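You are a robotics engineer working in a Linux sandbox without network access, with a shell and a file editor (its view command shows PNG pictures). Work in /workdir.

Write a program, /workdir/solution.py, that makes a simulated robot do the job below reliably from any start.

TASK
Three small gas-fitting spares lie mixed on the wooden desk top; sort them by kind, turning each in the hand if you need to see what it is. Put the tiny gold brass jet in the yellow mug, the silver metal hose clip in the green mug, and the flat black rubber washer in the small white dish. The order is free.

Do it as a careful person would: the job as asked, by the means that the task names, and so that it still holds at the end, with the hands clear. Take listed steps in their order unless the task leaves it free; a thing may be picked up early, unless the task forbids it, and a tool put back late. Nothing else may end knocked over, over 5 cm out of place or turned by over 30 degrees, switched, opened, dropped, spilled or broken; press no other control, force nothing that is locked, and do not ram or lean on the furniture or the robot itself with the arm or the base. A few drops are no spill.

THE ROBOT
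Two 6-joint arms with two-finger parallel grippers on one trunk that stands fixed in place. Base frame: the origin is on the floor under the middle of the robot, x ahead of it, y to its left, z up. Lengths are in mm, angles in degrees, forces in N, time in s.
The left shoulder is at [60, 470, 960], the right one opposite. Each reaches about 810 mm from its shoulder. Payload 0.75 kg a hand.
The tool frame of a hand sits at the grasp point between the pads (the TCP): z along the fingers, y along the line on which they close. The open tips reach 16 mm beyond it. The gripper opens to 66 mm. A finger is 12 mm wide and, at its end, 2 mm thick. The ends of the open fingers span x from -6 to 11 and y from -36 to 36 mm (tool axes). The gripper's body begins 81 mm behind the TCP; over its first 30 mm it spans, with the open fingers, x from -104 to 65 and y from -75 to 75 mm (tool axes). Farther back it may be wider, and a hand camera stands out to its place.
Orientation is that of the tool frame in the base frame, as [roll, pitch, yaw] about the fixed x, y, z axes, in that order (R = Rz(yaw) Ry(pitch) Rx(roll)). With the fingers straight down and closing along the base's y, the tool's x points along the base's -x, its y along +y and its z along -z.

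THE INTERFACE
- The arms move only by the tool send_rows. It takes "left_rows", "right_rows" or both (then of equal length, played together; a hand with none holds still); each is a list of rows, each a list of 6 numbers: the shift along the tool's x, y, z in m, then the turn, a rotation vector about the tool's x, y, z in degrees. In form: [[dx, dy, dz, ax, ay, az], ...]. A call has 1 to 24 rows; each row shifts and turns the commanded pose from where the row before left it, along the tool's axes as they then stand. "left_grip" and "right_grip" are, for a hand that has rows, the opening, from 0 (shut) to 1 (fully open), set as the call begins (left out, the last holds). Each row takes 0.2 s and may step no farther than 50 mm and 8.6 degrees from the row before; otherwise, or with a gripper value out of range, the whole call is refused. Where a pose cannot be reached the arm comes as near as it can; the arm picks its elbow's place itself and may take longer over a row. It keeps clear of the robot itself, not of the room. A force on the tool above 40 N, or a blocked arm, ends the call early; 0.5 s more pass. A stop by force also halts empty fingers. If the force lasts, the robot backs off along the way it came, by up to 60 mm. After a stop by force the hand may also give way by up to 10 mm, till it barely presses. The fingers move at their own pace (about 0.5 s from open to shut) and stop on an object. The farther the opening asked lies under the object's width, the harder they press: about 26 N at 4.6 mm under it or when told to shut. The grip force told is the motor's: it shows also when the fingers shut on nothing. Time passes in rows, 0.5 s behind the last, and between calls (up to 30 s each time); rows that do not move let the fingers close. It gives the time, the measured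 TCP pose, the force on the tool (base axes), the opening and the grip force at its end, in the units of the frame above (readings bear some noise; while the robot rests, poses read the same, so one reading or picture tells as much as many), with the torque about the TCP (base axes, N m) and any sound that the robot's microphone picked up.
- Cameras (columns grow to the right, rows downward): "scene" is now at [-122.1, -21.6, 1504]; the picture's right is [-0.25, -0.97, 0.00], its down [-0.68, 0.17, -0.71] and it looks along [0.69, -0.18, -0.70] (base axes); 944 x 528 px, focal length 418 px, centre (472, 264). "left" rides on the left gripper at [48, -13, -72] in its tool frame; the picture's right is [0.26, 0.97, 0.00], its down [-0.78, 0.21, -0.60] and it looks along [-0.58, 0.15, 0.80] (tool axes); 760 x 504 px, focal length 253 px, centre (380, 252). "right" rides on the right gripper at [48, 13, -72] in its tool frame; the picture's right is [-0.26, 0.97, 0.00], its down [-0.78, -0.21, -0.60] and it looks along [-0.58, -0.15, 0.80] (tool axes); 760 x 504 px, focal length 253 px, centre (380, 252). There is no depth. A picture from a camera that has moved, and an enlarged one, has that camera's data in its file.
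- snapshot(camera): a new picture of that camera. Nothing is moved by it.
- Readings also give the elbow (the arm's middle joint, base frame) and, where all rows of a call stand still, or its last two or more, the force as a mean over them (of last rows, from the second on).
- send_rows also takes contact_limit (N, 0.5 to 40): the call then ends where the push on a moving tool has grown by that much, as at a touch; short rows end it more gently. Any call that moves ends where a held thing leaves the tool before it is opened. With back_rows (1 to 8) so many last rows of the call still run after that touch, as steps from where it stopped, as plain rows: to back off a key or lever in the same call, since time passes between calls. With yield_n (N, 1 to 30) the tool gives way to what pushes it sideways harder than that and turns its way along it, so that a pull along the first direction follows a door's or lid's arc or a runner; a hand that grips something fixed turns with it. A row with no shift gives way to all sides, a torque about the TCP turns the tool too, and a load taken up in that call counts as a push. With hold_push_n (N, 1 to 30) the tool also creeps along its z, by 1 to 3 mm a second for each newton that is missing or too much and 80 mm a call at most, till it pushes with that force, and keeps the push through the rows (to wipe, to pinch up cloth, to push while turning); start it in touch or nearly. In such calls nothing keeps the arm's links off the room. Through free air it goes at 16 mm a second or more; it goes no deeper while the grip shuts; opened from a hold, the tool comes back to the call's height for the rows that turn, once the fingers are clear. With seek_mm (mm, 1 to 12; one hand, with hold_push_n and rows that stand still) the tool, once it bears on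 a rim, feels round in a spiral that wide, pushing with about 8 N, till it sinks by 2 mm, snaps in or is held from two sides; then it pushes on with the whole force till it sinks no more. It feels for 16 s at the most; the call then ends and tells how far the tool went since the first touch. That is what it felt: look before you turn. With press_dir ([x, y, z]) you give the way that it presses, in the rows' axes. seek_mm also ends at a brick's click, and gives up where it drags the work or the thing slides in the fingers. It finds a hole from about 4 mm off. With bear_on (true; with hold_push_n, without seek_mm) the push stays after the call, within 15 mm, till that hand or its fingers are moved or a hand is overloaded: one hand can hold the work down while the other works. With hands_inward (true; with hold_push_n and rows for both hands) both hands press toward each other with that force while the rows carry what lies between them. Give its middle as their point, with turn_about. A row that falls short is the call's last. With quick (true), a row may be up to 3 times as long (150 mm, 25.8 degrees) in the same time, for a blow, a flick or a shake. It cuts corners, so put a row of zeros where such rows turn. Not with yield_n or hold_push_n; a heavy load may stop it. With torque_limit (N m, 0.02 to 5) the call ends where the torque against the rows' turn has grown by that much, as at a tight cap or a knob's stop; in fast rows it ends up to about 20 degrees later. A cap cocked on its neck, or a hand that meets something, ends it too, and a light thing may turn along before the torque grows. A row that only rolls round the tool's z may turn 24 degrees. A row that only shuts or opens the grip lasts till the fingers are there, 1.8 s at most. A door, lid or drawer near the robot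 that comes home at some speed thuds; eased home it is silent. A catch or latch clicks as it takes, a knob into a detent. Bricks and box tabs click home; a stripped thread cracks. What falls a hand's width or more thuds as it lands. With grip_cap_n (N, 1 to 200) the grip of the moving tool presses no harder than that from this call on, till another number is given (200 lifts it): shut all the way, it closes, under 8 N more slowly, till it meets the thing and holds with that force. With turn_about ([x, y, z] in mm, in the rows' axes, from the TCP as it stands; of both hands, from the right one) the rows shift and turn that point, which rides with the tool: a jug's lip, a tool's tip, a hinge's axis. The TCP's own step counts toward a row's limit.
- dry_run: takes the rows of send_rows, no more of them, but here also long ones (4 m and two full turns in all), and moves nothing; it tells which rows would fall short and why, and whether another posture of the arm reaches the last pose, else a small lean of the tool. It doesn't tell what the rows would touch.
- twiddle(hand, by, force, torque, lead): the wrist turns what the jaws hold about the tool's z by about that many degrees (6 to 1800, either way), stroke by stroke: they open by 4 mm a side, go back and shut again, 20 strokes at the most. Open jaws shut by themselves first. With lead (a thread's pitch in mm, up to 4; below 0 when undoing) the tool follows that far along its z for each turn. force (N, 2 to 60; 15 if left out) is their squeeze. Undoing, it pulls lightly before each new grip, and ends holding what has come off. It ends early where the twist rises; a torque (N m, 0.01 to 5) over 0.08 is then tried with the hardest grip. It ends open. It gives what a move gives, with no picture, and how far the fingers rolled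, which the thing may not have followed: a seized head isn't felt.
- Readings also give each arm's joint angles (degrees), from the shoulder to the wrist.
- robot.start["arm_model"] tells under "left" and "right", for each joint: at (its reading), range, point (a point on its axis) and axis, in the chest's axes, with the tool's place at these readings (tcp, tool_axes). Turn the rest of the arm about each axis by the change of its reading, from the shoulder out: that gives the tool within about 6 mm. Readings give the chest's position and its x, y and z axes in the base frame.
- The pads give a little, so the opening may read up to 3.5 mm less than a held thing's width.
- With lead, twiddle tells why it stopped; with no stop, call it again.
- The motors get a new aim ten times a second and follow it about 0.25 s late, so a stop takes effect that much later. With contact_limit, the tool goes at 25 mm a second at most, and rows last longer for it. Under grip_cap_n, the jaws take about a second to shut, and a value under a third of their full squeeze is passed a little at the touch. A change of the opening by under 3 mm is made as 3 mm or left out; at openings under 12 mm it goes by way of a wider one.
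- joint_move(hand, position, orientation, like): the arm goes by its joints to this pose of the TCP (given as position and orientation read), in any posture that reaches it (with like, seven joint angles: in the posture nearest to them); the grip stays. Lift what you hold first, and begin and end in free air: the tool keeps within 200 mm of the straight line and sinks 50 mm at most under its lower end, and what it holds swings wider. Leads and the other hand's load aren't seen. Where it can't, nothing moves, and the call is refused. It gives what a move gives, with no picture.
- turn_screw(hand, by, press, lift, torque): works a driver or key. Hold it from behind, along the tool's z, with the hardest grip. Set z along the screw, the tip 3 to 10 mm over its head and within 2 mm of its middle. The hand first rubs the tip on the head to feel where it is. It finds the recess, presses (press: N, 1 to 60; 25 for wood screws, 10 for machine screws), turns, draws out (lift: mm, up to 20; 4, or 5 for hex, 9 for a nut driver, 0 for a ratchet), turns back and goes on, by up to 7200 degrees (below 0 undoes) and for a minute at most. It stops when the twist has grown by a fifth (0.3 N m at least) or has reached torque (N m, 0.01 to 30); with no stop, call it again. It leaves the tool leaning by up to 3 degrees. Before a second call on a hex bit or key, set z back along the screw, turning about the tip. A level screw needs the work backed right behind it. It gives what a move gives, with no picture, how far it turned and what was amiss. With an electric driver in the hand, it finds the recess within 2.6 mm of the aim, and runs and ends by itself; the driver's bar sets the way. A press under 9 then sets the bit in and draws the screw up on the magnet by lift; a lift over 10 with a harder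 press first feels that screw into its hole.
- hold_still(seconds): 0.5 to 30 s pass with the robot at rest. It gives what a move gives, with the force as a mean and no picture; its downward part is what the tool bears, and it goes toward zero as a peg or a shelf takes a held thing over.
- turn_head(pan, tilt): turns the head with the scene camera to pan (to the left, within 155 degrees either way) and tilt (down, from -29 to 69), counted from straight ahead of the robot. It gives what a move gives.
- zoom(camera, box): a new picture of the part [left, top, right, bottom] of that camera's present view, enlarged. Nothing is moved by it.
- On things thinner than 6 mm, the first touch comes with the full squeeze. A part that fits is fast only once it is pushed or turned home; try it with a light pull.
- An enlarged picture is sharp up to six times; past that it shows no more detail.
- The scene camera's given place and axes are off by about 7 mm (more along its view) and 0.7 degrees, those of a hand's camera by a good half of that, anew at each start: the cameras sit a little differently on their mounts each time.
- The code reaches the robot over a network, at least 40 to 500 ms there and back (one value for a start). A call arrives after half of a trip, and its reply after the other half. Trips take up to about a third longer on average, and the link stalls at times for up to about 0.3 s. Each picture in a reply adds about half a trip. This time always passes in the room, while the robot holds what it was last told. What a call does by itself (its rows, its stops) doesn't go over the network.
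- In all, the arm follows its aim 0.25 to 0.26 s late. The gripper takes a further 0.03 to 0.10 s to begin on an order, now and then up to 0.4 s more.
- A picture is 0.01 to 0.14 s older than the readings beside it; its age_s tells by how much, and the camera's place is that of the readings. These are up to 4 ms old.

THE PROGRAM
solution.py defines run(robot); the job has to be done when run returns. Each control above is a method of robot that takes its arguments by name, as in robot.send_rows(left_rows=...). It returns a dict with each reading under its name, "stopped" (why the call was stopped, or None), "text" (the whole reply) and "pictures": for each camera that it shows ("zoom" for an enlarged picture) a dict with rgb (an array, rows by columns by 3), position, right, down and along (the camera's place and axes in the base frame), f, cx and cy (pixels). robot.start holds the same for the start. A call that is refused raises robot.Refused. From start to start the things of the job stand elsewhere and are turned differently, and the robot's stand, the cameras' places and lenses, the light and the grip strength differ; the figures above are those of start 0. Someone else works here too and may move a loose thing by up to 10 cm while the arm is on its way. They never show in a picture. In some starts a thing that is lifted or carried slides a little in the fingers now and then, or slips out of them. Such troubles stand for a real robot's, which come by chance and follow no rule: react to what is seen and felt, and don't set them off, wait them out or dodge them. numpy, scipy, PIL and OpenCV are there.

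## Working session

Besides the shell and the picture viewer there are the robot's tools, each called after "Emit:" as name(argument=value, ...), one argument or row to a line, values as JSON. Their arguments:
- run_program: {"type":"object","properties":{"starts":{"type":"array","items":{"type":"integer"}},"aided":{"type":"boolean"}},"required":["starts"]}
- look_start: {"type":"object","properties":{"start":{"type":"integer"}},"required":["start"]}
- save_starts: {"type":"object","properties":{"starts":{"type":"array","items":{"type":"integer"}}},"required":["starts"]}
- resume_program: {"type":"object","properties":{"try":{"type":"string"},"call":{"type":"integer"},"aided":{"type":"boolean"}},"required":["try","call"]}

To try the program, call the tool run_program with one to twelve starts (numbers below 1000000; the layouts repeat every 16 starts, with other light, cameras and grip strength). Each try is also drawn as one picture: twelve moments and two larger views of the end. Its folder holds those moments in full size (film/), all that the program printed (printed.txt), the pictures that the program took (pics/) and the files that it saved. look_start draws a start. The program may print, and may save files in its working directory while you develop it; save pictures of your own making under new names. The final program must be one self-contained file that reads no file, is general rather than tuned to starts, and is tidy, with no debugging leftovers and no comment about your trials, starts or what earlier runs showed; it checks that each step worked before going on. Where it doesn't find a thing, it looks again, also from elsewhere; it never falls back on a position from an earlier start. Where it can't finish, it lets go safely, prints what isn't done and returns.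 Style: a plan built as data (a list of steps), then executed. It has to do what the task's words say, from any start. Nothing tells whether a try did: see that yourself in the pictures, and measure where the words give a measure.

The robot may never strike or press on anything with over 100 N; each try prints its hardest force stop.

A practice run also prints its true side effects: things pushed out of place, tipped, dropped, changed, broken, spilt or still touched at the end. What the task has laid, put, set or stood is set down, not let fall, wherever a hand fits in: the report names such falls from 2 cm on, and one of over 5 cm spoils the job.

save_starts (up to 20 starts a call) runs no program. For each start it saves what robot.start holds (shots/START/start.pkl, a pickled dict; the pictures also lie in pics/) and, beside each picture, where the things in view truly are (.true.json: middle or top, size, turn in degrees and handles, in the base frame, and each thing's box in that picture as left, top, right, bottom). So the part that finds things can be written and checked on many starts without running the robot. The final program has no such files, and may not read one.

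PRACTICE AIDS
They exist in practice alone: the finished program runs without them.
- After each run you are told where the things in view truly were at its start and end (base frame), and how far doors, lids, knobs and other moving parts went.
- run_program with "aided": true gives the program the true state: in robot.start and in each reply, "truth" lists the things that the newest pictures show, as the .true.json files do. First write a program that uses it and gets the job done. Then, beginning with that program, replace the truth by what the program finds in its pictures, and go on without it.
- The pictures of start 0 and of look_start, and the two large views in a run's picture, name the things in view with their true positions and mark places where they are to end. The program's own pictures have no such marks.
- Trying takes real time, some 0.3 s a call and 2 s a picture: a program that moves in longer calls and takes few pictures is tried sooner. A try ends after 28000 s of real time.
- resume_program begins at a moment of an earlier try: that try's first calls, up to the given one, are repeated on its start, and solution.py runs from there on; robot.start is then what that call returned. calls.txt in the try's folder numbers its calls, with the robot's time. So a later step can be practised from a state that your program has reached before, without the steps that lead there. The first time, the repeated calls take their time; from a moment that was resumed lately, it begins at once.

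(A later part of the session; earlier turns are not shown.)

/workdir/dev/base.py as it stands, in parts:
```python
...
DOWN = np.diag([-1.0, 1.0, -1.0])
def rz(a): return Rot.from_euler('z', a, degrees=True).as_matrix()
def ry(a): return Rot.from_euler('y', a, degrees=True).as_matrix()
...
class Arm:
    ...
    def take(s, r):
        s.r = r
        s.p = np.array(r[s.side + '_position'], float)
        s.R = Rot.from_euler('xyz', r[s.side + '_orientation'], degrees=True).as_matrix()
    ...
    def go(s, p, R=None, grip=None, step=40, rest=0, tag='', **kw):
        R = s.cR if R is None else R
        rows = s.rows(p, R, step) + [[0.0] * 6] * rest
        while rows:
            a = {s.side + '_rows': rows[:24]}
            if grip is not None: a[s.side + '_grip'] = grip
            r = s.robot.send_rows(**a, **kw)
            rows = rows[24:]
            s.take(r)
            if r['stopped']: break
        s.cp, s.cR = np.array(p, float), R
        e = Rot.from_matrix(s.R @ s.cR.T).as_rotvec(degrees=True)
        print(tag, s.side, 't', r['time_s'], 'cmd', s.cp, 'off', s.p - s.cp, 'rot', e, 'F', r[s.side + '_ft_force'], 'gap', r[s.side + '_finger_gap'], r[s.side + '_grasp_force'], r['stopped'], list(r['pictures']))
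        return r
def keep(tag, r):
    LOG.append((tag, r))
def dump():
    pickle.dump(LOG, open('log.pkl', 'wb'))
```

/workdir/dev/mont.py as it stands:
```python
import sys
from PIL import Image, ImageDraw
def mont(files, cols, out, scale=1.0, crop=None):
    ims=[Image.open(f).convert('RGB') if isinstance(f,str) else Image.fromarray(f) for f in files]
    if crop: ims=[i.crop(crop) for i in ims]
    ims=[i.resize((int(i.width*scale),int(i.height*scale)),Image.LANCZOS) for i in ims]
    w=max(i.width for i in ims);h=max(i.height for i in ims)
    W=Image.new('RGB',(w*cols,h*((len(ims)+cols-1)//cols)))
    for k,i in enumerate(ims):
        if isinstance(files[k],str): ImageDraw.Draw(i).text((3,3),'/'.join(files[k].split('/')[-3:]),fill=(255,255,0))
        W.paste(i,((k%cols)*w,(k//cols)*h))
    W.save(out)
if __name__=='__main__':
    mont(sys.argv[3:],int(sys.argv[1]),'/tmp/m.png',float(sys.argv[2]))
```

```bash
cd /workdir && cat > dev/e5.py <<'EOF'
SH = {'left': np.array([60, 470, 960.]), 'right': np.array([60, -470, 960.])}
TIP = np.array([2., 0, 16])
MOVES = []
def orient(side, p, tilt):
    az = np.degrees(np.arctan2(p[1] - SH[side][1], p[0] - SH[side][0]))
    return rz(az) @ ry(-tilt) @ DOWN
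def need(side, p):
    for t in range(0, 70):
        if np.linalg.norm(p - orient(side, p, t) @ [0, 0, 216] - SH[side]) < 588: return t
    return 70
def proj(c, P):
    d = np.asarray(P) - c['position']
    return np.array([d @ c['right'], d @ c['down']]) / (d @ c['along']) * c['f'] + [c['cx'], c['cy']]
def run(robot):
    A = {s: Arm(robot, s) for s in SH}
    PARK = {'left': [260, 340, 1090], 'right': [260, -340, 1090]}
    def go(a, p, R, **k):
        r = a.go(p, R, **k)
        MOVES.append((a.side, a.cp.copy(), a.cR.copy(), a.p.copy(), a.R.copy(), r[a.side + '_joint angles'], r[a.side + '_ft_force'], k.get('tag'), r['time_s']))
    def pic(tag, a, r):
        c = list(r['pictures'].values())[0]
        c = dict(c); c['rgb'] = cv2.imencode('.png', c['rgb'])[1]
        keep(tag, dict(pic=c, truth=r['truth'], side=a and a.side, p=a and a.p, R=a and a.R, gap=a and a.r[a.side + '_finger_gap']))
        return c
    for s, a in A.items(): go(a, PARK[s], orient(s, PARK[s], 0))
    robot.turn_head(pan=-4, tilt=47)
    r = robot.snapshot(camera='scene'); c = pic('scene', None, r)
    U = np.array([proj(c, [x, y, z]) for x in (375, 700) for y in (-330, 230) for z in (800, 900)])
    r = robot.zoom(camera='scene', box=[int(U[:, 0].min()), int(U[:, 1].min()), int(U[:, 0].max()), int(U[:, 1].max())]); pic('scenezoom', None, r)
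    T = {}
    def upd(r):
        for t in r['truth']:
            if t['name'] == 'mug':
                y = np.radians(t['yaw']); c = np.array(t['centre']) - 19 * np.array([np.cos(y), np.sin(y), 0]); c[2] = 895
                T.setdefault('mugs', []).append(c) if len(T.get('mugs', [])) < 2 else None
            else: T[t['name']] = np.array(t['centre'])
    upd(r)
    mugs = sorted(T['mugs'], key=lambda m: -m[1]); dish = T['small dish'].copy(); dish[2] = 836
    for name, box in (('gas washer', dish), ('brass jet', mugs[0]), ('hose clip', mugs[1])):
        if name not in T: continue
        P = T[name].copy(); P[2] = 800
        side = min(SH, key=lambda s: max(need(s, P), need(s, box) - 15)); a = A[side]
        t = max(need(side, P + [0, 0, 60]), 15 if P[0] > 475 else 0); Rt = orient(side, P, t)
        go(a, P + [0, 0, 170] - Rt @ [0, 0, 60], Rt, grip=.6)
        for h in (70, 25, -10):
            P[:2] = T[name][:2]
            go(a, P + [0, 0, h - 6] - Rt @ TIP, Rt, rest=2, step=40 if h > 0 else 8, tag='touch' if h < 0 else 'down')
            r = robot.snapshot(camera=side); c = pic(f'{name}|{h}|wide', a, r); upd(r)
            u = (proj(c, T[name]) + proj(c, a.p + a.R @ TIP)) / 2; w = 135 if h > 50 else 100
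            r = robot.zoom(camera=side, box=[int(u[0] - w), int(max(0, u[1] - w * .66)), int(u[0] + w), int(max(0, u[1] - w * .66) + w * 1.32)]); pic(f'{name}|{h}|zoom', a, r)
        go(a, a.cp + [0, 0, 80], Rt, rest=2, tag='up', grip=.25)
        for k in range(5): go(a, a.cp + np.random.uniform(-6, 6, 3), Rot.from_rotvec(np.random.uniform(-1.5, 1.5, 3), degrees=True).as_matrix() @ Rt, rest=2, tag='small')
        go(a, P + [0, 0, 190] - Rt @ [0, 0, 60], Rt)
        t = max(need(side, box + [0, 0, 25]), 10); Rt = orient(side, box, t)
        inward = (SH[side] - box) * [1, 1, 0]; inward /= np.linalg.norm(inward)
        for h, b in ((75, 70), (25, 10)):
            go(a, box + [0, 0, h] + inward * b - Rt @ TIP, Rt, rest=2, tag='box')
            pic(f'box {name}|{h}|wide', a, robot.snapshot(camera=side))
        go(a, box + [0, 0, 120] + inward * 100 - Rt @ TIP, Rt)
        go(a, PARK[side], orient(side, PARK[side], 0))
    a = A['right']
    r = robot.joint_move(hand='right', position=[300, -300, 1050], orientation=[180, 0, -150]); a.take(r); print(a.p, r['text'][-200:])
    a.cp, a.cR = np.array([300, -300, 1050.]), Rot.from_euler('xyz', [180, 0, -150], degrees=True).as_matrix()
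    for d in ([0, 0, 0], [0, 0, 60], [0, 0, -60]): go(a, a.cp + d, a.cR, rest=2, tag='afterjm')
    keep('moves', MOVES); keep('model', robot.start['arm_model'])
    dump()
EOF
sed -i "s/^        print(tag, s.side/        if tag == 'afterjm' or r['stopped']: print(tag, s.side/" dev/base.py; cat dev/base.py dev/e5.py > solution.py
```

```text
(no output)
```

Emit:
run_program(
  starts=[1,11],
  aided=true,
)

```text
start 1: the program ran to its end; ended at 94 s after 78 calls; force stops 0; side effects: gas washer is still touched; picture: runs/006_start1/film.png
truly, at the start (base frame, mm): brass jet middle [422.0, -88.0, 806.0], turned -92.0 degrees; mug middle [608.0, -40.0, 847.0], turned 0.0 degrees; hose clip middle [484.0, -68.0, 804.0], turned -1.0 degrees; mug middle [497.0, -155.0, 847.0], turned 172.0 degrees; gas washer middle [468.0, 113.0, 801.0], turned -8.0 degrees; small dish middle [543.0, 80.0, 818.0], turned 179.0 degrees; calculator equals key middle [518.0, 201.0, 825.0], slid to -0.0 (shut 0.0, open 3.0); calculator zero key middle [516.0, 230.0, 825.0], slid to -0.0 (shut 0.0, open 3.0); calculator clear key middle [514.0, 259.0, 825.0], slid to -0.0 (shut 0.0, open 3.0); calculator plus key middle [549.0, 175.0, 825.0], slid to -0.0 (shut 0.0, open 3.0); calculator nine key middle [547.0, 204.0, 825.0], slid to -0.0 (shut 0.0, open 3.0); calculator eight key middle [545.0, 232.0, 825.0], slid to -0.0 (shut 0.0, open 3.0); calculator seven key middle [543.0, 261.0, 825.0], slid to -0.0 (shut 0.0, open 3.0); calculator minus key middle [578.0, 177.0, 825.0], slid to -0.0 (shut 0.0, open 3.0); calculator six key middle [576.0, 206.0, 825.0], slid to -0.0 (shut 0.0, open 3.0); calculator five key middle [574.0, 234.0, 825.0], slid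 to -0.0 (shut 0.0, open 3.0)
truly, at the end (base frame, mm): mug middle [608.0, -40.0, 847.0], turned 0.0 degrees; hose clip middle [484.0, -68.0, 804.0], turned -1.0 degrees; mug middle [498.0, -155.0, 847.0], turned 173.0 degrees; gas washer middle [256.0, 338.0, 1054.0], turned -8.0 degrees; small dish middle [499.0, 17.0, 818.0], turned -179.0 degrees; gas receipt middle [530.0, -300.0, 800.0], its own corners [[469.0, -360.0, 800.0], [567.0, -378.0, 800.0], [591.0, -240.0, 800.0], [493.0, -222.0, 800.0]], 100% lying open; garlic roll middle [508.0, -491.0, 823.0]; calculator clear key middle [514.0, 259.0, 825.0], slid to -0.0 (shut 0.0, open 3.0); calculator zero key middle [516.0, 230.0, 825.0], slid to -0.0 (shut 0.0, open 3.0); calculator equals key middle [518.0, 201.0, 825.0], slid to -0.0 (shut 0.0, open 3.0); calculator seven key middle [543.0, 261.0, 825.0], slid to -0.0 (shut 0.0, open 3.0); calculator eight key middle [545.0, 232.0, 825.0], slid to -0.0 (shut 0.0, open 3.0); garlic roll middle [579.0, -469.0, 823.0]; dinner plate middle [550.0, -500.0, 812.0], turned -90.0 degrees; calculator nine key middle [547.0, 204.0, 825.0], slid to -0.0 (shut 0.0, open 3.0); calculator four key middle [571.0, 263.0, 825.0], slid to -0.0 (shut 0.0, open 3.0)
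truly, parts that move: calculator equals key slides from 0 (shut) to 3 (open) mm: -0 at the start, -0 to -0 on the way, -0 at the end; calculator zero key slides from 0 (shut) to 3 (open) mm: -0 at the start, -0 to -0 on the way, -0 at the end; calculator clear key slides from 0 (shut) to 3 (open) mm: -0 at the start, -0 to -0 on the way, -0 at the end; calculator plus key slides from 0 (shut) to 3 (open) mm: -0 at the start, -0 to -0 on the way, -0 at the end; calculator nine key slides from 0 (shut) to 3 (open) mm: -0 at the start, -0 to -0 on the way, -0 at the end; calculator eight key slides from 0 (shut) to 3 (open) mm: -0 at the start, -0 to -0 on the way, -0 at the end; calculator seven key slides from 0 (shut) to 3 (open) mm: -0 at the start, -0 to -0 on the way, -0 at the end; calculator minus key slides from 0 (shut) to 3 (open) mm: -0 at the start, -0 to -0 on the way, -0 at the end
[ 296.1 -302.9 1046.3] , -12.4, 0.0, 106.2, 0.3, 87.4, 4.8]
right_elbow: [55.1, -473.1, 1265.9]
chest position: [0.1, -0.0, 959.8]
chest axes: [[1.0, 0.0, 0.0], [0.0, 1.0, 0.0], [0.0, 0.0, 1.0]]
head pan, tilt: [-3.9, 47.1]
afterjm right t 91.2 cmd [ 300. -300. 1050.] off [-3.2 -2.3 -4.1] rot [-0.4  1.1  0.2] F [-7.6, -5.9, -3.5] gap 16.8 0.0 None []
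afterjm right t 92.7 cmd [ 300. -300. 1110.] off [-1.6 -1.2 -3. ] rot [-0.2  0.7  0.2] F [-8.3, -7.0, -9.4] gap 16.8 0.0 None []
afterjm right t 94.2 cmd [ 300. -300. 1050.] off [-1.7 -1.3 -3.4] rot [-0.6  1.3  0.2] F [7.7, 6.9, 6.1] gap 16.8 0.0 None []

start 11: the program ran to its end; ended at 92 s after 78 calls; force stops 0; side effects: hose clip is still touched; gas washer is still touched; picture: runs/006_start11/film.png
truly, at the start (base frame, mm): brass jet middle [560.0, -105.0, 806.0], turned 92.0 degrees; mug middle [658.0, -40.0, 847.0], turned 0.0 degrees; hose clip middle [561.0, -28.0, 804.0], turned -133.0 degrees; mug middle [648.0, -150.0, 847.0], turned 0.0 degrees; gas washer middle [500.0, 110.0, 801.0], turned 124.0 degrees; small dish middle [589.0, 61.0, 818.0], turned 84.0 degrees; calculator equals key middle [568.0, 201.0, 825.0], slid to -0.0 (shut 0.0, open 3.0); calculator zero key middle [566.0, 230.0, 825.0], slid to -0.0 (shut 0.0, open 3.0); calculator plus key middle [599.0, 175.0, 825.0], slid to -0.0 (shut 0.0, open 3.0); calculator clear key middle [564.0, 259.0, 825.0], slid to -0.0 (shut 0.0, open 3.0); calculator nine key middle [597.0, 204.0, 825.0], slid to -0.0 (shut 0.0, open 3.0); calculator eight key middle [595.0, 232.0, 825.0], slid to -0.0 (shut 0.0, open 3.0); calculator seven key middle [593.0, 261.0, 825.0], slid to -0.0 (shut 0.0, open 3.0); calculator minus key middle [628.0, 177.0, 825.0], slid to -0.0 (shut 0.0, open 3.0); calculator six key middle [626.0, 206.0, 825.0], slid to -0.0 (shut 0.0, open 3.0)
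truly, at the end (base frame, mm): brass jet middle [568.0, -114.0, 807.0], turned 88.0 degrees; mug middle [650.0, -48.0, 847.0], turned -1.0 degrees; hose clip middle [295.0, -300.0, 1033.0], turned -142.0 degrees; mug middle [624.0, -160.0, 847.0], turned 4.0 degrees; gas washer middle [255.0, 344.0, 1073.0], turned 127.0 degrees; small dish middle [589.0, 61.0, 818.0], turned 84.0 degrees; gas receipt middle [580.0, -300.0, 800.0], its own corners [[519.0, -360.0, 800.0], [617.0, -378.0, 800.0], [641.0, -240.0, 800.0], [543.0, -222.0, 800.0]], 100% lying open; garlic roll middle [558.0, -491.0, 823.0]; calculator clear key middle [564.0, 259.0, 825.0], slid to -0.0 (shut 0.0, open 3.0); calculator zero key middle [566.0, 230.0, 825.0], slid to -0.0 (shut 0.0, open 3.0); calculator equals key middle [568.0, 201.0, 825.0], slid to -0.0 (shut 0.0, open 3.0); dinner plate middle [600.0, -500.0, 812.0], turned -90.0 degrees; calculator seven key middle [593.0, 261.0, 825.0], slid to -0.0 (shut 0.0, open 3.0); garlic roll middle [629.0, -469.0, 823.0]; calculator eight key middle [595.0, 232.0, 825.0], slid to -0.0 (shut 0.0, open 3.0); calculator nine key middle [597.0, 204.0, 825.0], slid to -0.0 (shut 0.0, open 3.0)
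truly, parts that move: calculator equals key slides from 0 (shut) to 3 (open) mm: -0 at the start, -0 to -0 on the way, -0 at the end; calculator zero key slides from 0 (shut) to 3 (open) mm: -0 at the start, -0 to -0 on the way, -0 at the end; calculator plus key slides from 0 (shut) to 3 (open) mm: -0 at the start, -0 to -0 on the way, -0 at the end; calculator clear key slides from 0 (shut) to 3 (open) mm: -0 at the start, -0 to -0 on the way, -0 at the end; calculator nine key slides from 0 (shut) to 3 (open) mm: -0 at the start, -0 to -0 on the way, -0 at the end; calculator eight key slides from 0 (shut) to 3 (open) mm: -0 at the start, -0 to -0 on the way, -0 at the end; calculator seven key slides from 0 (shut) to 3 (open) mm: -0 at the start, -0 to -0 on the way, -0 at the end; calculator minus key slides from 0 (shut) to 3 (open) mm: -0 at the start, -0 to -0 on the way, -0 at the end
[ 296.4 -303.  1046.4] 2, -12.5, 0.0, 106.3, 0.0, 87.2, 5.2]
right_elbow: [54.9, -474.0, 1266.0]
chest position: [0.1, 0.2, 960.1]
chest axes: [[1.0, 0.0, 0.0], [0.0, 1.0, 0.0], [0.0, 0.0, 1.0]]
head pan, tilt: [-4.0, 47.0]
afterjm right t 89.0 cmd [ 300. -300. 1050.] off [-2.6 -2.5 -3.6] rot [-0.5  0.7 -0.1] F [-7.9, -6.2, -4.3] gap 21.9 32.1 None []
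afterjm right t 90.4 cmd [ 300. -300. 1110.] off [ 0.1 -0.2 -4.2] rot [-0.3  0.4 -0.1] F [-8.4, -6.2, -9.8] gap 21.9 31.9 None []
afterjm right t 91.9 cmd [ 300. -300. 1050.] off [ 0.6  0.3 -3.6] rot [-0.5  0.6 -0.1] F [6.1, 3.6, 6.5] gap 21.9 31.9 None []
```

```bash
cd /workdir && cat > dev/lag.py <<'EOF'
import pickle,sys,numpy as np
from scipy.spatial.transform import Rotation as Rot
np.set_printoptions(precision=2,suppress=True,linewidth=170,sign=' ')
J6=[0,1,3,4,5,6]
def fk(m,q):
    R=np.eye(3);t=np.zeros(3);A=[];P=[]
    for j in J6:
        a=R@m['axis'][j];p=R@m['point'][j]+t;A.append(a);P.append(p)
        Q=Rot.from_rotvec(a*(q[j]-m['at'][j]),degrees=True).as_matrix()
        R=Q@R;t=Q@(t-p)+p
    tcp=R@m['tcp']+t
    J=np.array([np.r_[np.cross(a,tcp-p)*np.pi/180,a] for a,p in zip(A,P)]).T
    return tcp+[0,0,960],R@np.array(m['tool_axes']).T,J
for f in sys.argv[1:]:
    L=dict(pickle.load(open(f,'rb')));prev={}
    for s,cp,cR,p,R,q,F,tag,t in L['moves']:
        pp,RR,J=fk(L['model'][s],q)
        lag=np.linalg.solve(J,np.r_[cp-p,Rot.from_matrix(cR@R.T).as_rotvec(degrees=True)])
        q=np.array(q)[J6]
        dq=q-prev.get(s,q);prev[s]=q
        if s=='right': print('%-6s'%tag,' '.join('%6.1f:%5.2f|'%(a,b) for a,b in zip(dq,lag)),'fkerr %.1f'%np.linalg.norm(pp-p),'q',q[1:3])
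EOF
python3 dev/lag.py runs/006_start1/log.pkl
```

```text
None      0.0: 0.22|    0.0:-0.61|    0.0: 0.22|    0.0:-0.40|    0.0: 0.48|    0.0: 0.17| fkerr 0.1 q [-21.9 106.6]
None     13.6: 0.15|   61.6:-0.30|  -71.7: 1.02|    0.0:-0.41|    9.8:-0.42|    0.4:-0.31| fkerr 0.6 q [ 39.7  34.9]
down      0.1: 0.04|    0.2:-0.15|   28.4: 1.04|    0.0:-0.41|  -28.6:-0.49|   -0.2:-0.01| fkerr 0.2 q [ 39.9  63.3]
down      0.0: 0.05|    2.5: 0.30|    4.0: 0.50|    0.0:-0.43|   -6.9:-0.11|   -0.3: 0.26| fkerr 0.3 q [ 42.4  67.3]
touch     0.0: 0.04|    1.8: 1.45|    1.0: 1.00|    0.0:-0.46|   -3.1:-1.46|   -0.8: 1.07| fkerr 0.8 q [ 44.2  68.3]
up        0.1:-0.12|   -2.3:-2.35|   -4.5: 0.84|    0.1:-0.51|    9.9:-0.59|    0.9: 0.17| fkerr 0.6 q [ 41.9  63.8]
small    -0.6:-0.27|   -0.3:-2.05|    0.4: 1.04|    0.2:-0.14|   -1.5:-0.51|   -1.2:-0.05| fkerr 0.5 q [ 41.6  64.2]
small    -0.2:-0.28|   -1.1:-1.97|    2.6: 0.76|    0.3:-0.04|   -1.5:-0.43|    0.3: 0.09| fkerr 0.3 q [ 40.5  66.8]
small     0.0: 0.05|   -0.1:-1.66|   -0.2: 0.02|    0.5:-0.18|    1.0:-0.09|   -1.3:-0.13| fkerr 0.9 q [ 40.4  66.6]
small     0.2: 0.08|   -0.4:-1.95|    0.0: 0.30|   -1.3:-0.42|    0.5:-0.31|    2.9: 0.39| fkerr 0.3 q [ 40.   66.6]
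small    -0.6:-0.01|    0.0:-1.44|   -0.1: 0.33|    0.6:-0.25|   -0.8:-0.51|   -1.4: 0.08| fkerr 0.5 q [ 40.   66.5]
None      0.9: 0.27|    0.6: 1.79|  -36.9:-3.15|   -0.4:-0.32|   35.3: 1.76|    0.7: 0.14| fkerr 0.6 q [ 40.6  29.6]
box      -7.3: 0.07|   -8.6:-2.09|   36.3: 1.14|    0.3:-0.73|  -57.4:-0.85|   -0.2: 0.43| fkerr 0.4 q [ 32.   65.9]
box      -0.2: 0.27|   14.9:-0.02|  -19.6: 0.23|    0.1:-0.76|    2.9:-0.32|    0.1: 0.32| fkerr 0.4 q [ 46.9  46.3]
None      0.0: 0.36|  -22.4:-2.09|   23.3: 1.00|    0.0:-0.82|    0.2:-0.02|   -0.1: 0.44| fkerr 0.6 q [ 24.5  69.6]
None     -6.2: 0.33|  -46.7:-0.36|   37.0: 0.18|   -0.1:-0.61|   39.9: 0.77|   -0.1: 0.36| fkerr 0.3 q [-22.2 106.6]
None     10.5: 0.43|   56.2: 1.09|  -59.6:-1.63|   -0.2:-0.49|  -11.1: 0.74|    0.5: 0.02| fkerr 0.7 q [ 34.  47.]
down      0.5:-0.12|    6.1: 0.44|   16.5: 0.75|   -0.2:-0.36|  -23.1:-0.49|    0.1:-0.11| fkerr 0.4 q [ 40.1  63.5]
down      0.0:-0.17|    3.2: 0.46|    3.2: 0.61|    0.0:-0.25|   -6.4:-0.37|   -0.1:-0.18| fkerr 0.4 q [ 43.3  66.7]
touch     0.4:-0.50|    1.1: 2.14|    0.9: 1.40|   -0.4: 0.09|   -4.6:-0.44|   -0.1: 0.06| fkerr 0.7 q [ 44.4  67.6]
up       -0.5:-0.05|   -2.2:-1.72|   -2.7:-0.70|    0.4:-0.27|   10.2: 0.33|   -0.3: 0.32| fkerr 0.7 q [ 42.2  64.9]
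small    -1.1: 0.05|    0.0:-1.55|    0.0:-0.22|    1.5:-0.27|    0.3: 0.05|   -2.4: 0.03| fkerr 0.3 q [ 42.2  64.9]
small     0.6: 0.21|    0.0:-1.78|    0.0: 0.39|   -0.3:-0.36|    0.0:-0.28|    1.1: 0.15| fkerr 0.6 q [ 42.2  64.9]
small     0.3: 0.27|    0.7: 0.34|   -3.5:-0.48|   -0.7:-0.52|    2.0: 0.19|    1.7: 0.45| fkerr 0.5 q [ 42.9  61.4]
small     0.2: 0.27|    0.1:-0.02|    0.1: 0.63|   -0.4:-0.65|   -0.6:-0.42|   -0.9: 0.04| fkerr 0.4 q [ 43.   61.5]
small     0.2: 0.22|   -0.6:-2.12|    6.1: 0.73|   -0.4:-0.50|   -6.2:-0.58|    0.7: 0.24| fkerr 0.8 q [ 42.4  67.6]
None     -0.1:-0.14|   -6.3: 0.50|  -26.5:-2.29|    0.1:-0.10|   32.8: 1.39|    0.2:-0.00| fkerr 0.2 q [ 36.1  41.1]
box      -8.9:-0.25|  -16.0:-1.96|   38.0: 1.15|    0.4:-0.50|  -15.8:-0.79|   -0.1:-0.02| fkerr 0.5 q [ 20.1  79.1]
box      -0.1:-0.19|   12.6:-0.31|  -13.1: 0.96|    0.0:-0.49|   -1.1:-0.75|    0.1:-0.05| fkerr 0.1 q [ 32.7  66. ]
None     -0.4: 0.28|  -20.0:-1.32|   15.5:-0.06|    0.0:-0.54|    5.2: 0.58|   -0.3: 0.29| fkerr 0.6 q [ 12.7  81.5]
None     -1.8: 0.64|  -35.4: 0.19|   26.0:-0.65|    0.0:-0.51|   18.5: 0.65|   -0.6: 0.87| fkerr 0.2 q [-22.7 107.5]
afterjm    2.7: 0.21|   10.5:-0.02|   -1.4:-0.78|   -0.2:-0.29|   -7.9:-0.28|    5.7: 0.42| fkerr 0.3 q [-12.2 106.1]
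afterjm    0.0: 0.19|    0.5: 0.01|  -12.2:-0.59|    0.0:-0.26|   11.3:-0.10|    0.1: 0.35| fkerr 0.3 q [-11.7  93.9]
afterjm    0.0: 0.16|    0.0:-0.55|   11.5:-0.13|    0.0:-0.21|  -10.8:-0.71|    0.0: 0.37| fkerr 0.2 q [-11.7 105.4]
```

```bash
cd /workdir && sed -i "s/if s=='right': print('%-6s'%tag,/if tag in ('down','up','small','box') and (s=='left' or '11' in f): print(s[0],'%-6s'%tag,/; s/,'fkerr %.1f'%np.linalg.norm(pp-p),'q',q\[1:3\])/)/" dev/lag.py; python3 dev/lag.py runs/006_start1/log.pkl runs/006_start11/log.pkl; cat > dev/show.py <<'EOF'
import pickle,sys,cv2,numpy as np
sys.path.insert(0,'/workdir/dev')
from mont import mont
ims=[]
for f in sys.argv[4:]:
    for t,e in pickle.load(open(f,'rb')):
        if sys.argv[1] in t and isinstance(e,dict) and 'pic' in e: ims.append(cv2.imdecode(e['pic']['rgb'],1))
mont(ims,int(sys.argv[2]),'/tmp/m.png',float(sys.argv[3]))
EOF
python3 dev/show.py wide 5 .5 runs/006_start11/log.pkl
```

```text
l down      0.1: 0.08|   -5.3:-0.57|   39.3: 1.71|    0.0:-0.40|  -33.2:-1.44|   -0.6: 0.05|
l down      0.0: 0.07|    1.7: 0.47|    4.6: 0.89|    0.0:-0.41|   -7.1:-0.86|    0.0:-0.00|
l up        0.2:-0.06|   -2.2:-2.19|   -3.5:-0.84|   -0.2:-0.11|    9.0: 0.63|   -0.1:-0.02|
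l small     0.4: 0.12|    0.0:-1.17|   -1.2:-0.62|   -0.7:-0.58|    1.0: 0.39|   -0.5:-0.13|
l small    -0.6:-0.21|    0.0:-0.84|   -1.3:-0.43|    0.7:-0.29|    0.9: 0.01|    0.4: 0.11|
l small    -0.5:-0.19|    0.1:-0.10|   -2.9: 0.25|    1.8:-0.22|    1.0:-0.28|    0.1: 0.13|
l small     0.6: 0.13|    0.0:-0.69|    0.4: 0.36|   -2.2:-0.40|   -0.4:-0.09|    0.4: 0.26|
l small     0.0:-0.12|    0.0:-1.98|    3.1: 0.84|    0.8:-0.27|   -1.7:-0.49|   -1.1:-0.22|
l box      -2.3: 0.07|  -12.2:-3.75|   51.4:-0.62|    0.0:-0.38|  -48.2: 2.46|   -0.2: 0.43|
l box       0.0: 0.10|   15.2:-1.18|  -22.1:-1.22|    0.0:-0.39|    4.9: 2.50|    0.0: 0.43|
l down      0.2: 0.05|    6.8: 0.45|   15.7: 0.59|    0.0:-0.44|  -23.0:-0.53|    0.0:-0.20|
l down      0.0:-0.02|    3.7: 0.27|    2.8: 0.71|    0.0:-0.33|   -6.4:-0.58|   -0.1:-0.29|
l up       -0.1: 0.13|   -3.8:-1.37|   -2.0:-1.35|   -0.1:-0.37|    8.7: 0.72|   -0.5: 0.25|
l small    -0.4:-0.05|    0.0:-0.93|   -0.6:-0.75|    1.1:-0.56|    0.1:-0.33|   -0.3: 0.22|
l small     0.4: 0.30|   -0.1:-1.12|    0.0:-0.16|   -1.4:-0.60|   -0.2:-0.12|   -0.3: 0.31|
l small     0.3: 0.33|    0.0:-1.57|   -0.1:-0.21|    0.5:-0.51|    0.3:-0.12|   -0.2: 0.10|
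l small     0.8: 0.40|    0.0:-1.54|    0.0: 0.19|   -1.8:-0.80|    0.0: 0.01|    1.5: 0.66|
l small     0.0: 0.14|   -0.1:-1.49|    0.0: 0.01|    0.5:-0.67|    0.2: 0.13|    0.5: 0.47|
l box      -1.4:-0.09|    1.0: 0.21|   19.8: 1.23|    0.2:-0.56|  -32.8:-1.04|   -0.2: 0.23|
l box       0.0:-0.10|   17.0: 0.79|  -20.9:-0.43|    0.0:-0.66|    4.4:-0.46|    0.1: 0.25|
r down      0.0: 0.25|   -4.5: 3.03|   36.2:-4.55|    0.0:-0.47|  -32.0: 1.72|    0.0:-0.07|
r down      0.0: 0.24|    3.1: 2.46|    3.2:-3.77|    0.0:-0.47|   -6.1: 1.31|    0.0:-0.14|
r up        0.2: 0.06|   -2.1:-0.09|   -4.4:-3.76|   -0.2:-0.25|    9.6: 1.35|   -0.1:-0.25|
r small     0.5: 0.06|    0.0: 1.00|   -1.1:-3.78|   -1.4:-0.49|   -0.4: 1.16|    0.7:-0.17|
r small    -0.1:-0.16|    0.5: 2.59|   -4.3:-4.34|    0.9:-0.44|    3.7: 1.63|    0.4: 0.36|
r small     0.0: 0.00|    0.1: 1.61|    0.8:-3.49|    0.3:-0.16|   -2.7: 1.31|   -1.3:-0.34|
r small     0.0:-0.19|    0.0: 2.35|   -1.5:-4.54|    0.7:-0.35|    4.2: 1.72|   -1.0:-0.16|
r small    -0.5:-0.19|    0.0: 2.10|   -0.1:-3.85|    0.6:-0.15|   -0.5: 1.41|    0.0:-0.24|
r box       0.5: 0.33|  -17.5:-2.51|   57.7:-3.46|    0.2:-0.99|  -66.1: 3.67|   -0.5: 0.75|
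r box       0.1: 0.22|   14.4: 0.58|  -19.9:-5.58|   -0.2:-0.83|    3.4: 4.70|    0.3: 0.43|
r down      0.2: 0.22|    7.9: 0.58|   11.8:-4.42|    0.0:-0.67|  -20.0: 3.64|   -0.1: 0.04|
r down      0.0: 0.20|    3.0:-0.01|    2.7:-3.12|    0.0:-0.71|   -5.9: 3.13|    0.0: 0.10|
r up        0.0: 0.15|   -0.7:-2.38|   -2.2:-4.60|    0.0:-0.60|    8.2: 4.18|   -0.3: 0.32|
r small     0.0:-0.15|   -0.9:-2.11|    1.6:-4.38|    0.7:-0.57|   -0.2: 4.20|   -0.1: 0.11|
r small     0.0: 0.19|   -0.8:-2.09|    0.6:-4.27|    0.0:-0.95|   -0.2: 3.78|    0.0: 0.65|
r small    -0.3:-0.06|   -0.1:-1.50|   -1.3:-4.82|    0.1:-0.77|    1.2: 4.11|   -1.4: 0.03|
r small     0.0:-0.08|   -0.6:-2.21|    0.8:-4.08|   -0.1:-0.50|    0.1: 3.95|    2.4: 0.28|
r small     0.0: 0.02|   -0.8:-2.44|    2.4:-3.61|   -0.9:-1.09|   -2.3: 3.51|   -2.0: 0.28|
r box     -11.9: 0.27|  -18.6:-1.81|   47.8:-4.41|    0.5:-1.08|  -26.1: 3.81|   -0.5: 0.87|
r box       0.0: 0.28|   13.6: 1.46|  -17.8:-6.62|    0.0:-1.08|    2.4: 4.64|    0.0: 0.83|
```

View /tmp/m.png

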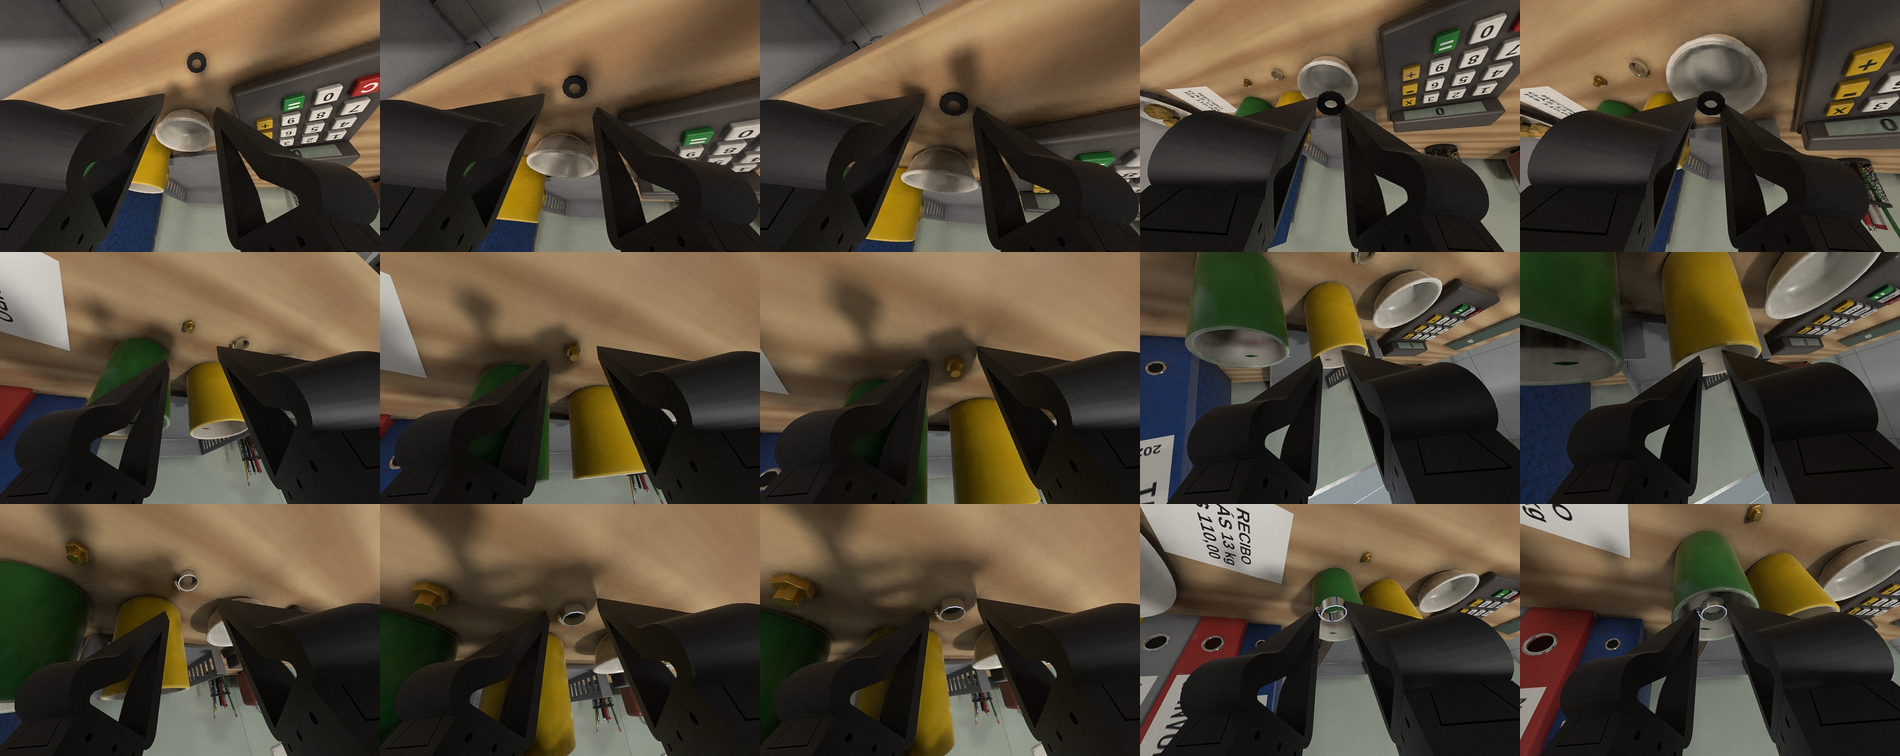

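```bash
cd /workdir && cat > dev/man.py <<'EOF'
import pickle,json,numpy as np,cv2,time,sys
from scipy.optimize import least_squares
from scipy.spatial.transform import Rotation as Rot
np.set_printoptions(precision=1,suppress=True,linewidth=150)
def segs(c):
    g=c['rgb'].astype('f').mean(2)
    g8=np.clip(np.log(g+12)*80-190,0,255).astype(np.uint8)
    S=cv2.createLineSegmentDetector().detect(g8)[0].reshape(-1,2,2)+.5
    L=np.linalg.norm(S[:,0]-S[:,1],axis=1)
    S,L=S[L>14],L[L>14]
    Rc=np.array([c['right'],c['down'],c['along']]).T
    D=np.concatenate([(S-[c['cx'],c['cy']])/c['f'],np.ones((len(S),2,1))],2)@Rc.T
    N=np.cross(D[:,0],D[:,1]);N/=np.linalg.norm(N,axis=1,keepdims=True)
    return S,L,N
def manh(c):
    S,L,N=segs(c)
    W=np.minimum(L,120)**1.0
    g=np.arange(-8,8.1,1.)
    G=np.stack(np.meshgrid(g,g,g,indexing='ij'),-1).reshape(-1,3)
    def score(G,s):
        R=Rot.from_rotvec(G,degrees=True).as_matrix()
        e=np.abs(R@N.T).min(1)
        return (np.exp(-.5*(e/np.radians(s))**2)@W)/W.sum()*np.exp(-(G**2).sum(1)/400)
    sc=score(G,.8);best=G[sc.argmax()]
    far=sc[np.linalg.norm(G-best,axis=1)>3].max()/sc.max()
    for st,s in((.4,.6),(.15,.5)):
        g=np.arange(-3,4)*st
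        G=best+np.stack(np.meshgrid(g,g,g,indexing='ij'),-1).reshape(-1,3)
        sc=score(G,s);best=G[sc.argmax()]
    e=np.abs(Rot.from_rotvec(best,degrees=True).as_matrix()@N.T)
    inl=e.min(0)<np.radians(.8);ax=e.argmin(0)
    J=np.cross(N,np.eye(3)[ax])[inl]; H=(J*W[inl,None]).T@J
    return best,sc.max(),far,np.linalg.eigvalsh(H),S,inl,ax
if __name__=='__main__':
  for i in range(0,16,2):
    s=pickle.load(open(f'shots/{i}/start.pkl','rb'))
    print(i,*[manh(s['pictures'][c])[0] for c in ('scene','left','right')])
  for f in sys.argv[1:]:
    for t,e in pickle.load(open(f,'rb')):
        if 'wide' in t or t=='scene':
            c=dict(e['pic']);c['rgb']=cv2.imdecode(c['rgb'],1);t0=time.time()
            b,s,far,ev,*_=manh(c);print('%-26s'%t,e['side'],b,'%.2f %.2f'%(s,far),ev,'%.2fs'%(time.time()-t0))
EOF
python3 dev/man.py runs/006_start1/log.pkl runs/006_start11/log.pkl
```

```text
0 [-0.1 -0.2  0.4] [ 0.5 -0.8 -2.2] [-1.2 -3.4  2.9]
2 [-0.4  0.  -0.4] [-2.2  0.2 -0.6] [ 0.  -1.2 -1.6]
4 [-0.4  0.1 -0.2] [ 1.   1.8 -2.4] [ 1.1  3.3 -1.2]
6 [ 0.1 -0.2  0.1] [-0.1 -0.7  0.4] [-3.9 -5.6  1.6]
8 [ 0.  -0.2 -0.6] [-0.3  4.   5.8] [-1.7 -3.4 -1.2]
10 [-0.1  0.   0.6] [-3.2  0.2  3.6] [ 1.4  2.  -1.6]
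12 [-0.6 -0.1  0. ] [ 0.4 -1.   2. ] [-0.4  1.   0.2]
14 [ 0.1  0.6 -0.2] [-0.8  0.1 -0.8] [ 3.4  1.  -0.8]
scene                      None [ 0.   0.  -0.1] 0.35 0.62 [1279.3 1479.1 3411.1] 0.06s
gas washer|70|wide         left [-1.4  1.2 -2. ] 0.29 0.89 [ 166.   865.7 1942.4] 0.04s
gas washer|25|wide         left [-1.9  1.2 -2.3] 0.25 0.95 [ 101.9  526.  1633.6] 0.03s
gas washer|-10|wide        left [-3.4 -0.2 -4. ] 0.21 0.80 [ 126.8  487.4 1245.7] 0.03s
box gas washer|75|wide     left [-2.2  1.1 -2.4] 0.28 0.86 [ 222.3  786.3 2531.8] 0.04s
box gas washer|25|wide     left [-1.4  2.6 -1.8] 0.31 0.91 [ 312.4  827.5 2228.5] 0.04s
brass jet|70|wide          right [-0.8 -1.9 -2.1] 0.24 0.87 [ 562.4  635.7 1852.9] 0.04s
brass jet|25|wide          right [-1.1 -1.5 -1.7] 0.28 0.90 [ 429.1  982.5 1979.3] 0.04s
brass jet|-10|wide         right [-1.6 -1.6 -1.6] 0.30 0.81 [ 578.4  607.3 2282.3] 0.04s
box brass jet|75|wide      right [ 0.   1.6 -0.9] 0.15 0.98 [198.  557.5 989.9] 0.04s
box brass jet|25|wide      right [-0.8 -0.3 -2.4] 0.17 0.87 [ 343.6  618.5 1324. ] 0.04s
hose clip|70|wide          right [-3.1 -0.9 -1.6] 0.16 0.93 [219.2 724.1 783. ] 0.04s
hose clip|25|wide          right [-2.3 -3.8 -1.5] 0.19 0.88 [434.4 531.2 802.4] 0.03s
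hose clip|-10|wide         right [-4.8 -1.7 -0.6] 0.17 0.93 [296.4 519.8 578.1] 0.03s
box hose clip|75|wide      right [-1.4 -1.  -2.1] 0.24 0.76 [ 507.1 1143.  1273.2] 0.04s
box hose clip|25|wide      right [-1.8 -1.1 -2.6] 0.18 0.90 [ 288.3  695.7 1163.5] 0.04s
scene                      None [ 0.2 -0.1  0.2] 0.38 0.62 [1419.6 1610.9 3394.5] 0.06s
gas washer|70|wide         left [-0.8  3.9 -1.4] 0.23 0.98 [ 204.   511.2 1689.6] 0.04s
gas washer|25|wide         left [-0.6  4.4 -1. ] 0.24 0.94 [ 278.6  440.8 1524.8] 0.03s
gas washer|-10|wide        left [-0.1  5.  -1. ] 0.22 0.83 [ 262.6  450.2 1287. ] 0.03s
box gas washer|75|wide     left [-0.6 -0.  -1.5] 0.30 0.93 [ 280.4  822.7 2808.4] 0.06s
box gas washer|25|wide     left [-0.6 -0.1 -1.2] 0.25 0.93 [ 172.2  757.5 1839.7] 0.04s
brass jet|70|wide          right [-0.8 -1.1 -3.1] 0.14 0.96 [ 57.6 231.6 672.1] 0.03s
brass jet|25|wide          right [ 4.7  0.2 -5. ] 0.18 0.93 [ 67.9 281.6 824.4] 0.03s
brass jet|-10|wide         right [-1.8  7.2 -8.6] 0.15 1.00 [148.2 244.4 765.5] 0.03s
box brass jet|75|wide      right [ 0.6  1.6 -0.8] 0.16 0.91 [ 217.6  494.6 1078.9] 0.04s
box brass jet|25|wide      right [ 0.4  1.9 -0.8] 0.18 0.81 [ 222.2  777.  1112.6] 0.04s
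hose clip|70|wide          right [-0.4  7.   3. ] 0.13 0.91 [ 88.4 217.1 763.7] 0.03s
hose clip|25|wide          right [1.2 0.6 3.5] 0.13 0.93 [112.5 202.4 469.4] 0.03s
hose clip|-10|wide         right [1.3 1.7 3. ] 0.14 0.85 [125.9 345.8 424.3] 0.03s
box hose clip|75|wide      right [2.5 4.8 9.3] 0.14 0.97 [299.  629.4 794.5] 0.04s
box hose clip|25|wide      right [1.  1.9 2. ] 0.12 0.85 [154.  506.7 585.6] 0.04s
```

```bash
cd /workdir && cat > dev/orth.py <<'EOF'
import pickle,json,numpy as np,cv2,time,sys
from scipy.spatial.transform import Rotation as Rot
sys.path.insert(0,'/workdir/dev')
from mont import mont
np.set_printoptions(precision=1,suppress=True,linewidth=150)
def load(f):
    D={}
    for t,e in pickle.load(open(f,'rb')):
        if isinstance(e,dict) and 'pic' in e: e['pic']['rgb']=cv2.imdecode(e['pic']['rgb'],1); D[t]=e
    return D
def warp(c,img,P):
    Rc=np.array([c['right'],c['down'],c['along']]).T
    q=(P-c['position'])@Rc; z=np.maximum(q[...,2],1)
    return cv2.remap(img,(q[...,0]/z*c['f']+c['cx']-.5).astype('f'),(q[...,1]/z*c['f']+c['cy']-.5).astype('f'),cv2.INTER_LINEAR)
if __name__=='__main__':
    D=load(sys.argv[1]);ims=[]
    for name in ('gas washer','brass jet','hose clip'):
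        e=D[f'{name}|70|wide'];p=[t['centre'] for t in e['truth'] if t['name']==name][0]
        X,Y=np.meshgrid(np.arange(p[0]+110,p[0]-190,-1.),np.arange(p[1]+200,p[1]-200,-1.),indexing='ij');P=np.dstack([X,Y,X*0+800])
        for c in (D['scenezoom']['pic'],e['pic']):
            o=warp(c,c['rgb'],P);ims.append(o)
            l=np.log(cv2.GaussianBlur(o.astype('f'),(0,0),1.2)+3)
            f=l[...,0]-l[...,1]
            ims.append(np.dstack([np.clip(128+(f-np.median(f[100:200,100:300]))*1200,0,255).astype(np.uint8)]*3))
    mont(ims,4,'/tmp/m.png')
EOF
python3 dev/orth.py runs/006_start11/log.pkl
```

```text
(no output)
```

View /tmp/m.png

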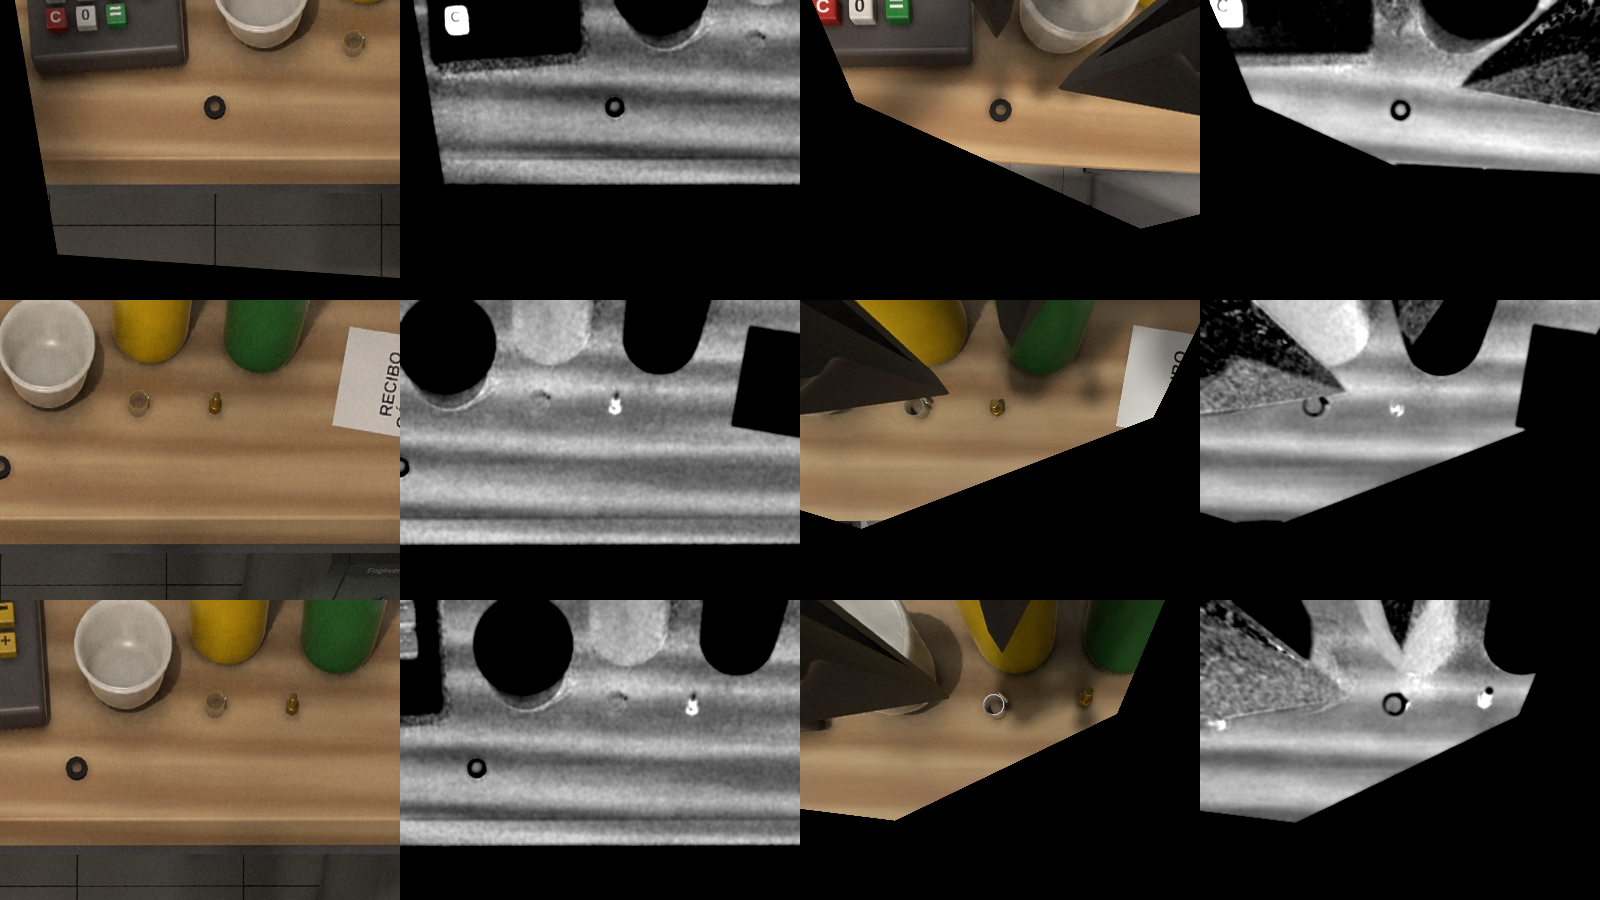

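```bash
cd /workdir && cat > dev/look.py <<'EOF'
import sys; sys.path.insert(0,'/workdir/dev')
from orth import *
ims=[]
for f in sys.argv[1:]:
    D=load(f)
    for name in ('gas washer','brass jet','hose clip'):
        for k in ('scenezoom',f'{name}|70|zoom',f'{name}|25|zoom',f'{name}|-10|zoom'):
            e=D[k];c=e['pic'];p=np.array([t['centre'] for t in e['truth'] if t['name']==name][0])
            Rc=np.array([c['right'],c['down'],c['along']]).T;q=(p-c['position'])@Rc;u=q[:2]/q[2]*c['f']+[c['cx'],c['cy']]
            w=int(c['f']/q[2]*(30 if 'scene' in k else 36))
            ims.append(cv2.resize(cv2.getRectSubPix(c['rgb'],(2*w,2*w),tuple(u)),(240,240),interpolation=cv2.INTER_CUBIC))
    print([(k,e['gap']) for k,e in D.items() if 'box' in k and '25' in k])
mont([ims[(k%2)*12+(k//2)*4+j] for k in range(6) for j in range(4)],8,'/tmp/m.png')
EOF
python3 dev/look.py runs/006_start1/log.pkl runs/006_start11/log.pkl
```

```text
[('box gas washer|25|wide', 19.4), ('box brass jet|25|wide', 16.8), ('box hose clip|25|wide', 16.8)]
[('box gas washer|25|wide', 19.6), ('box brass jet|25|wide', 16.9), ('box hose clip|25|wide', 21.9)]
```

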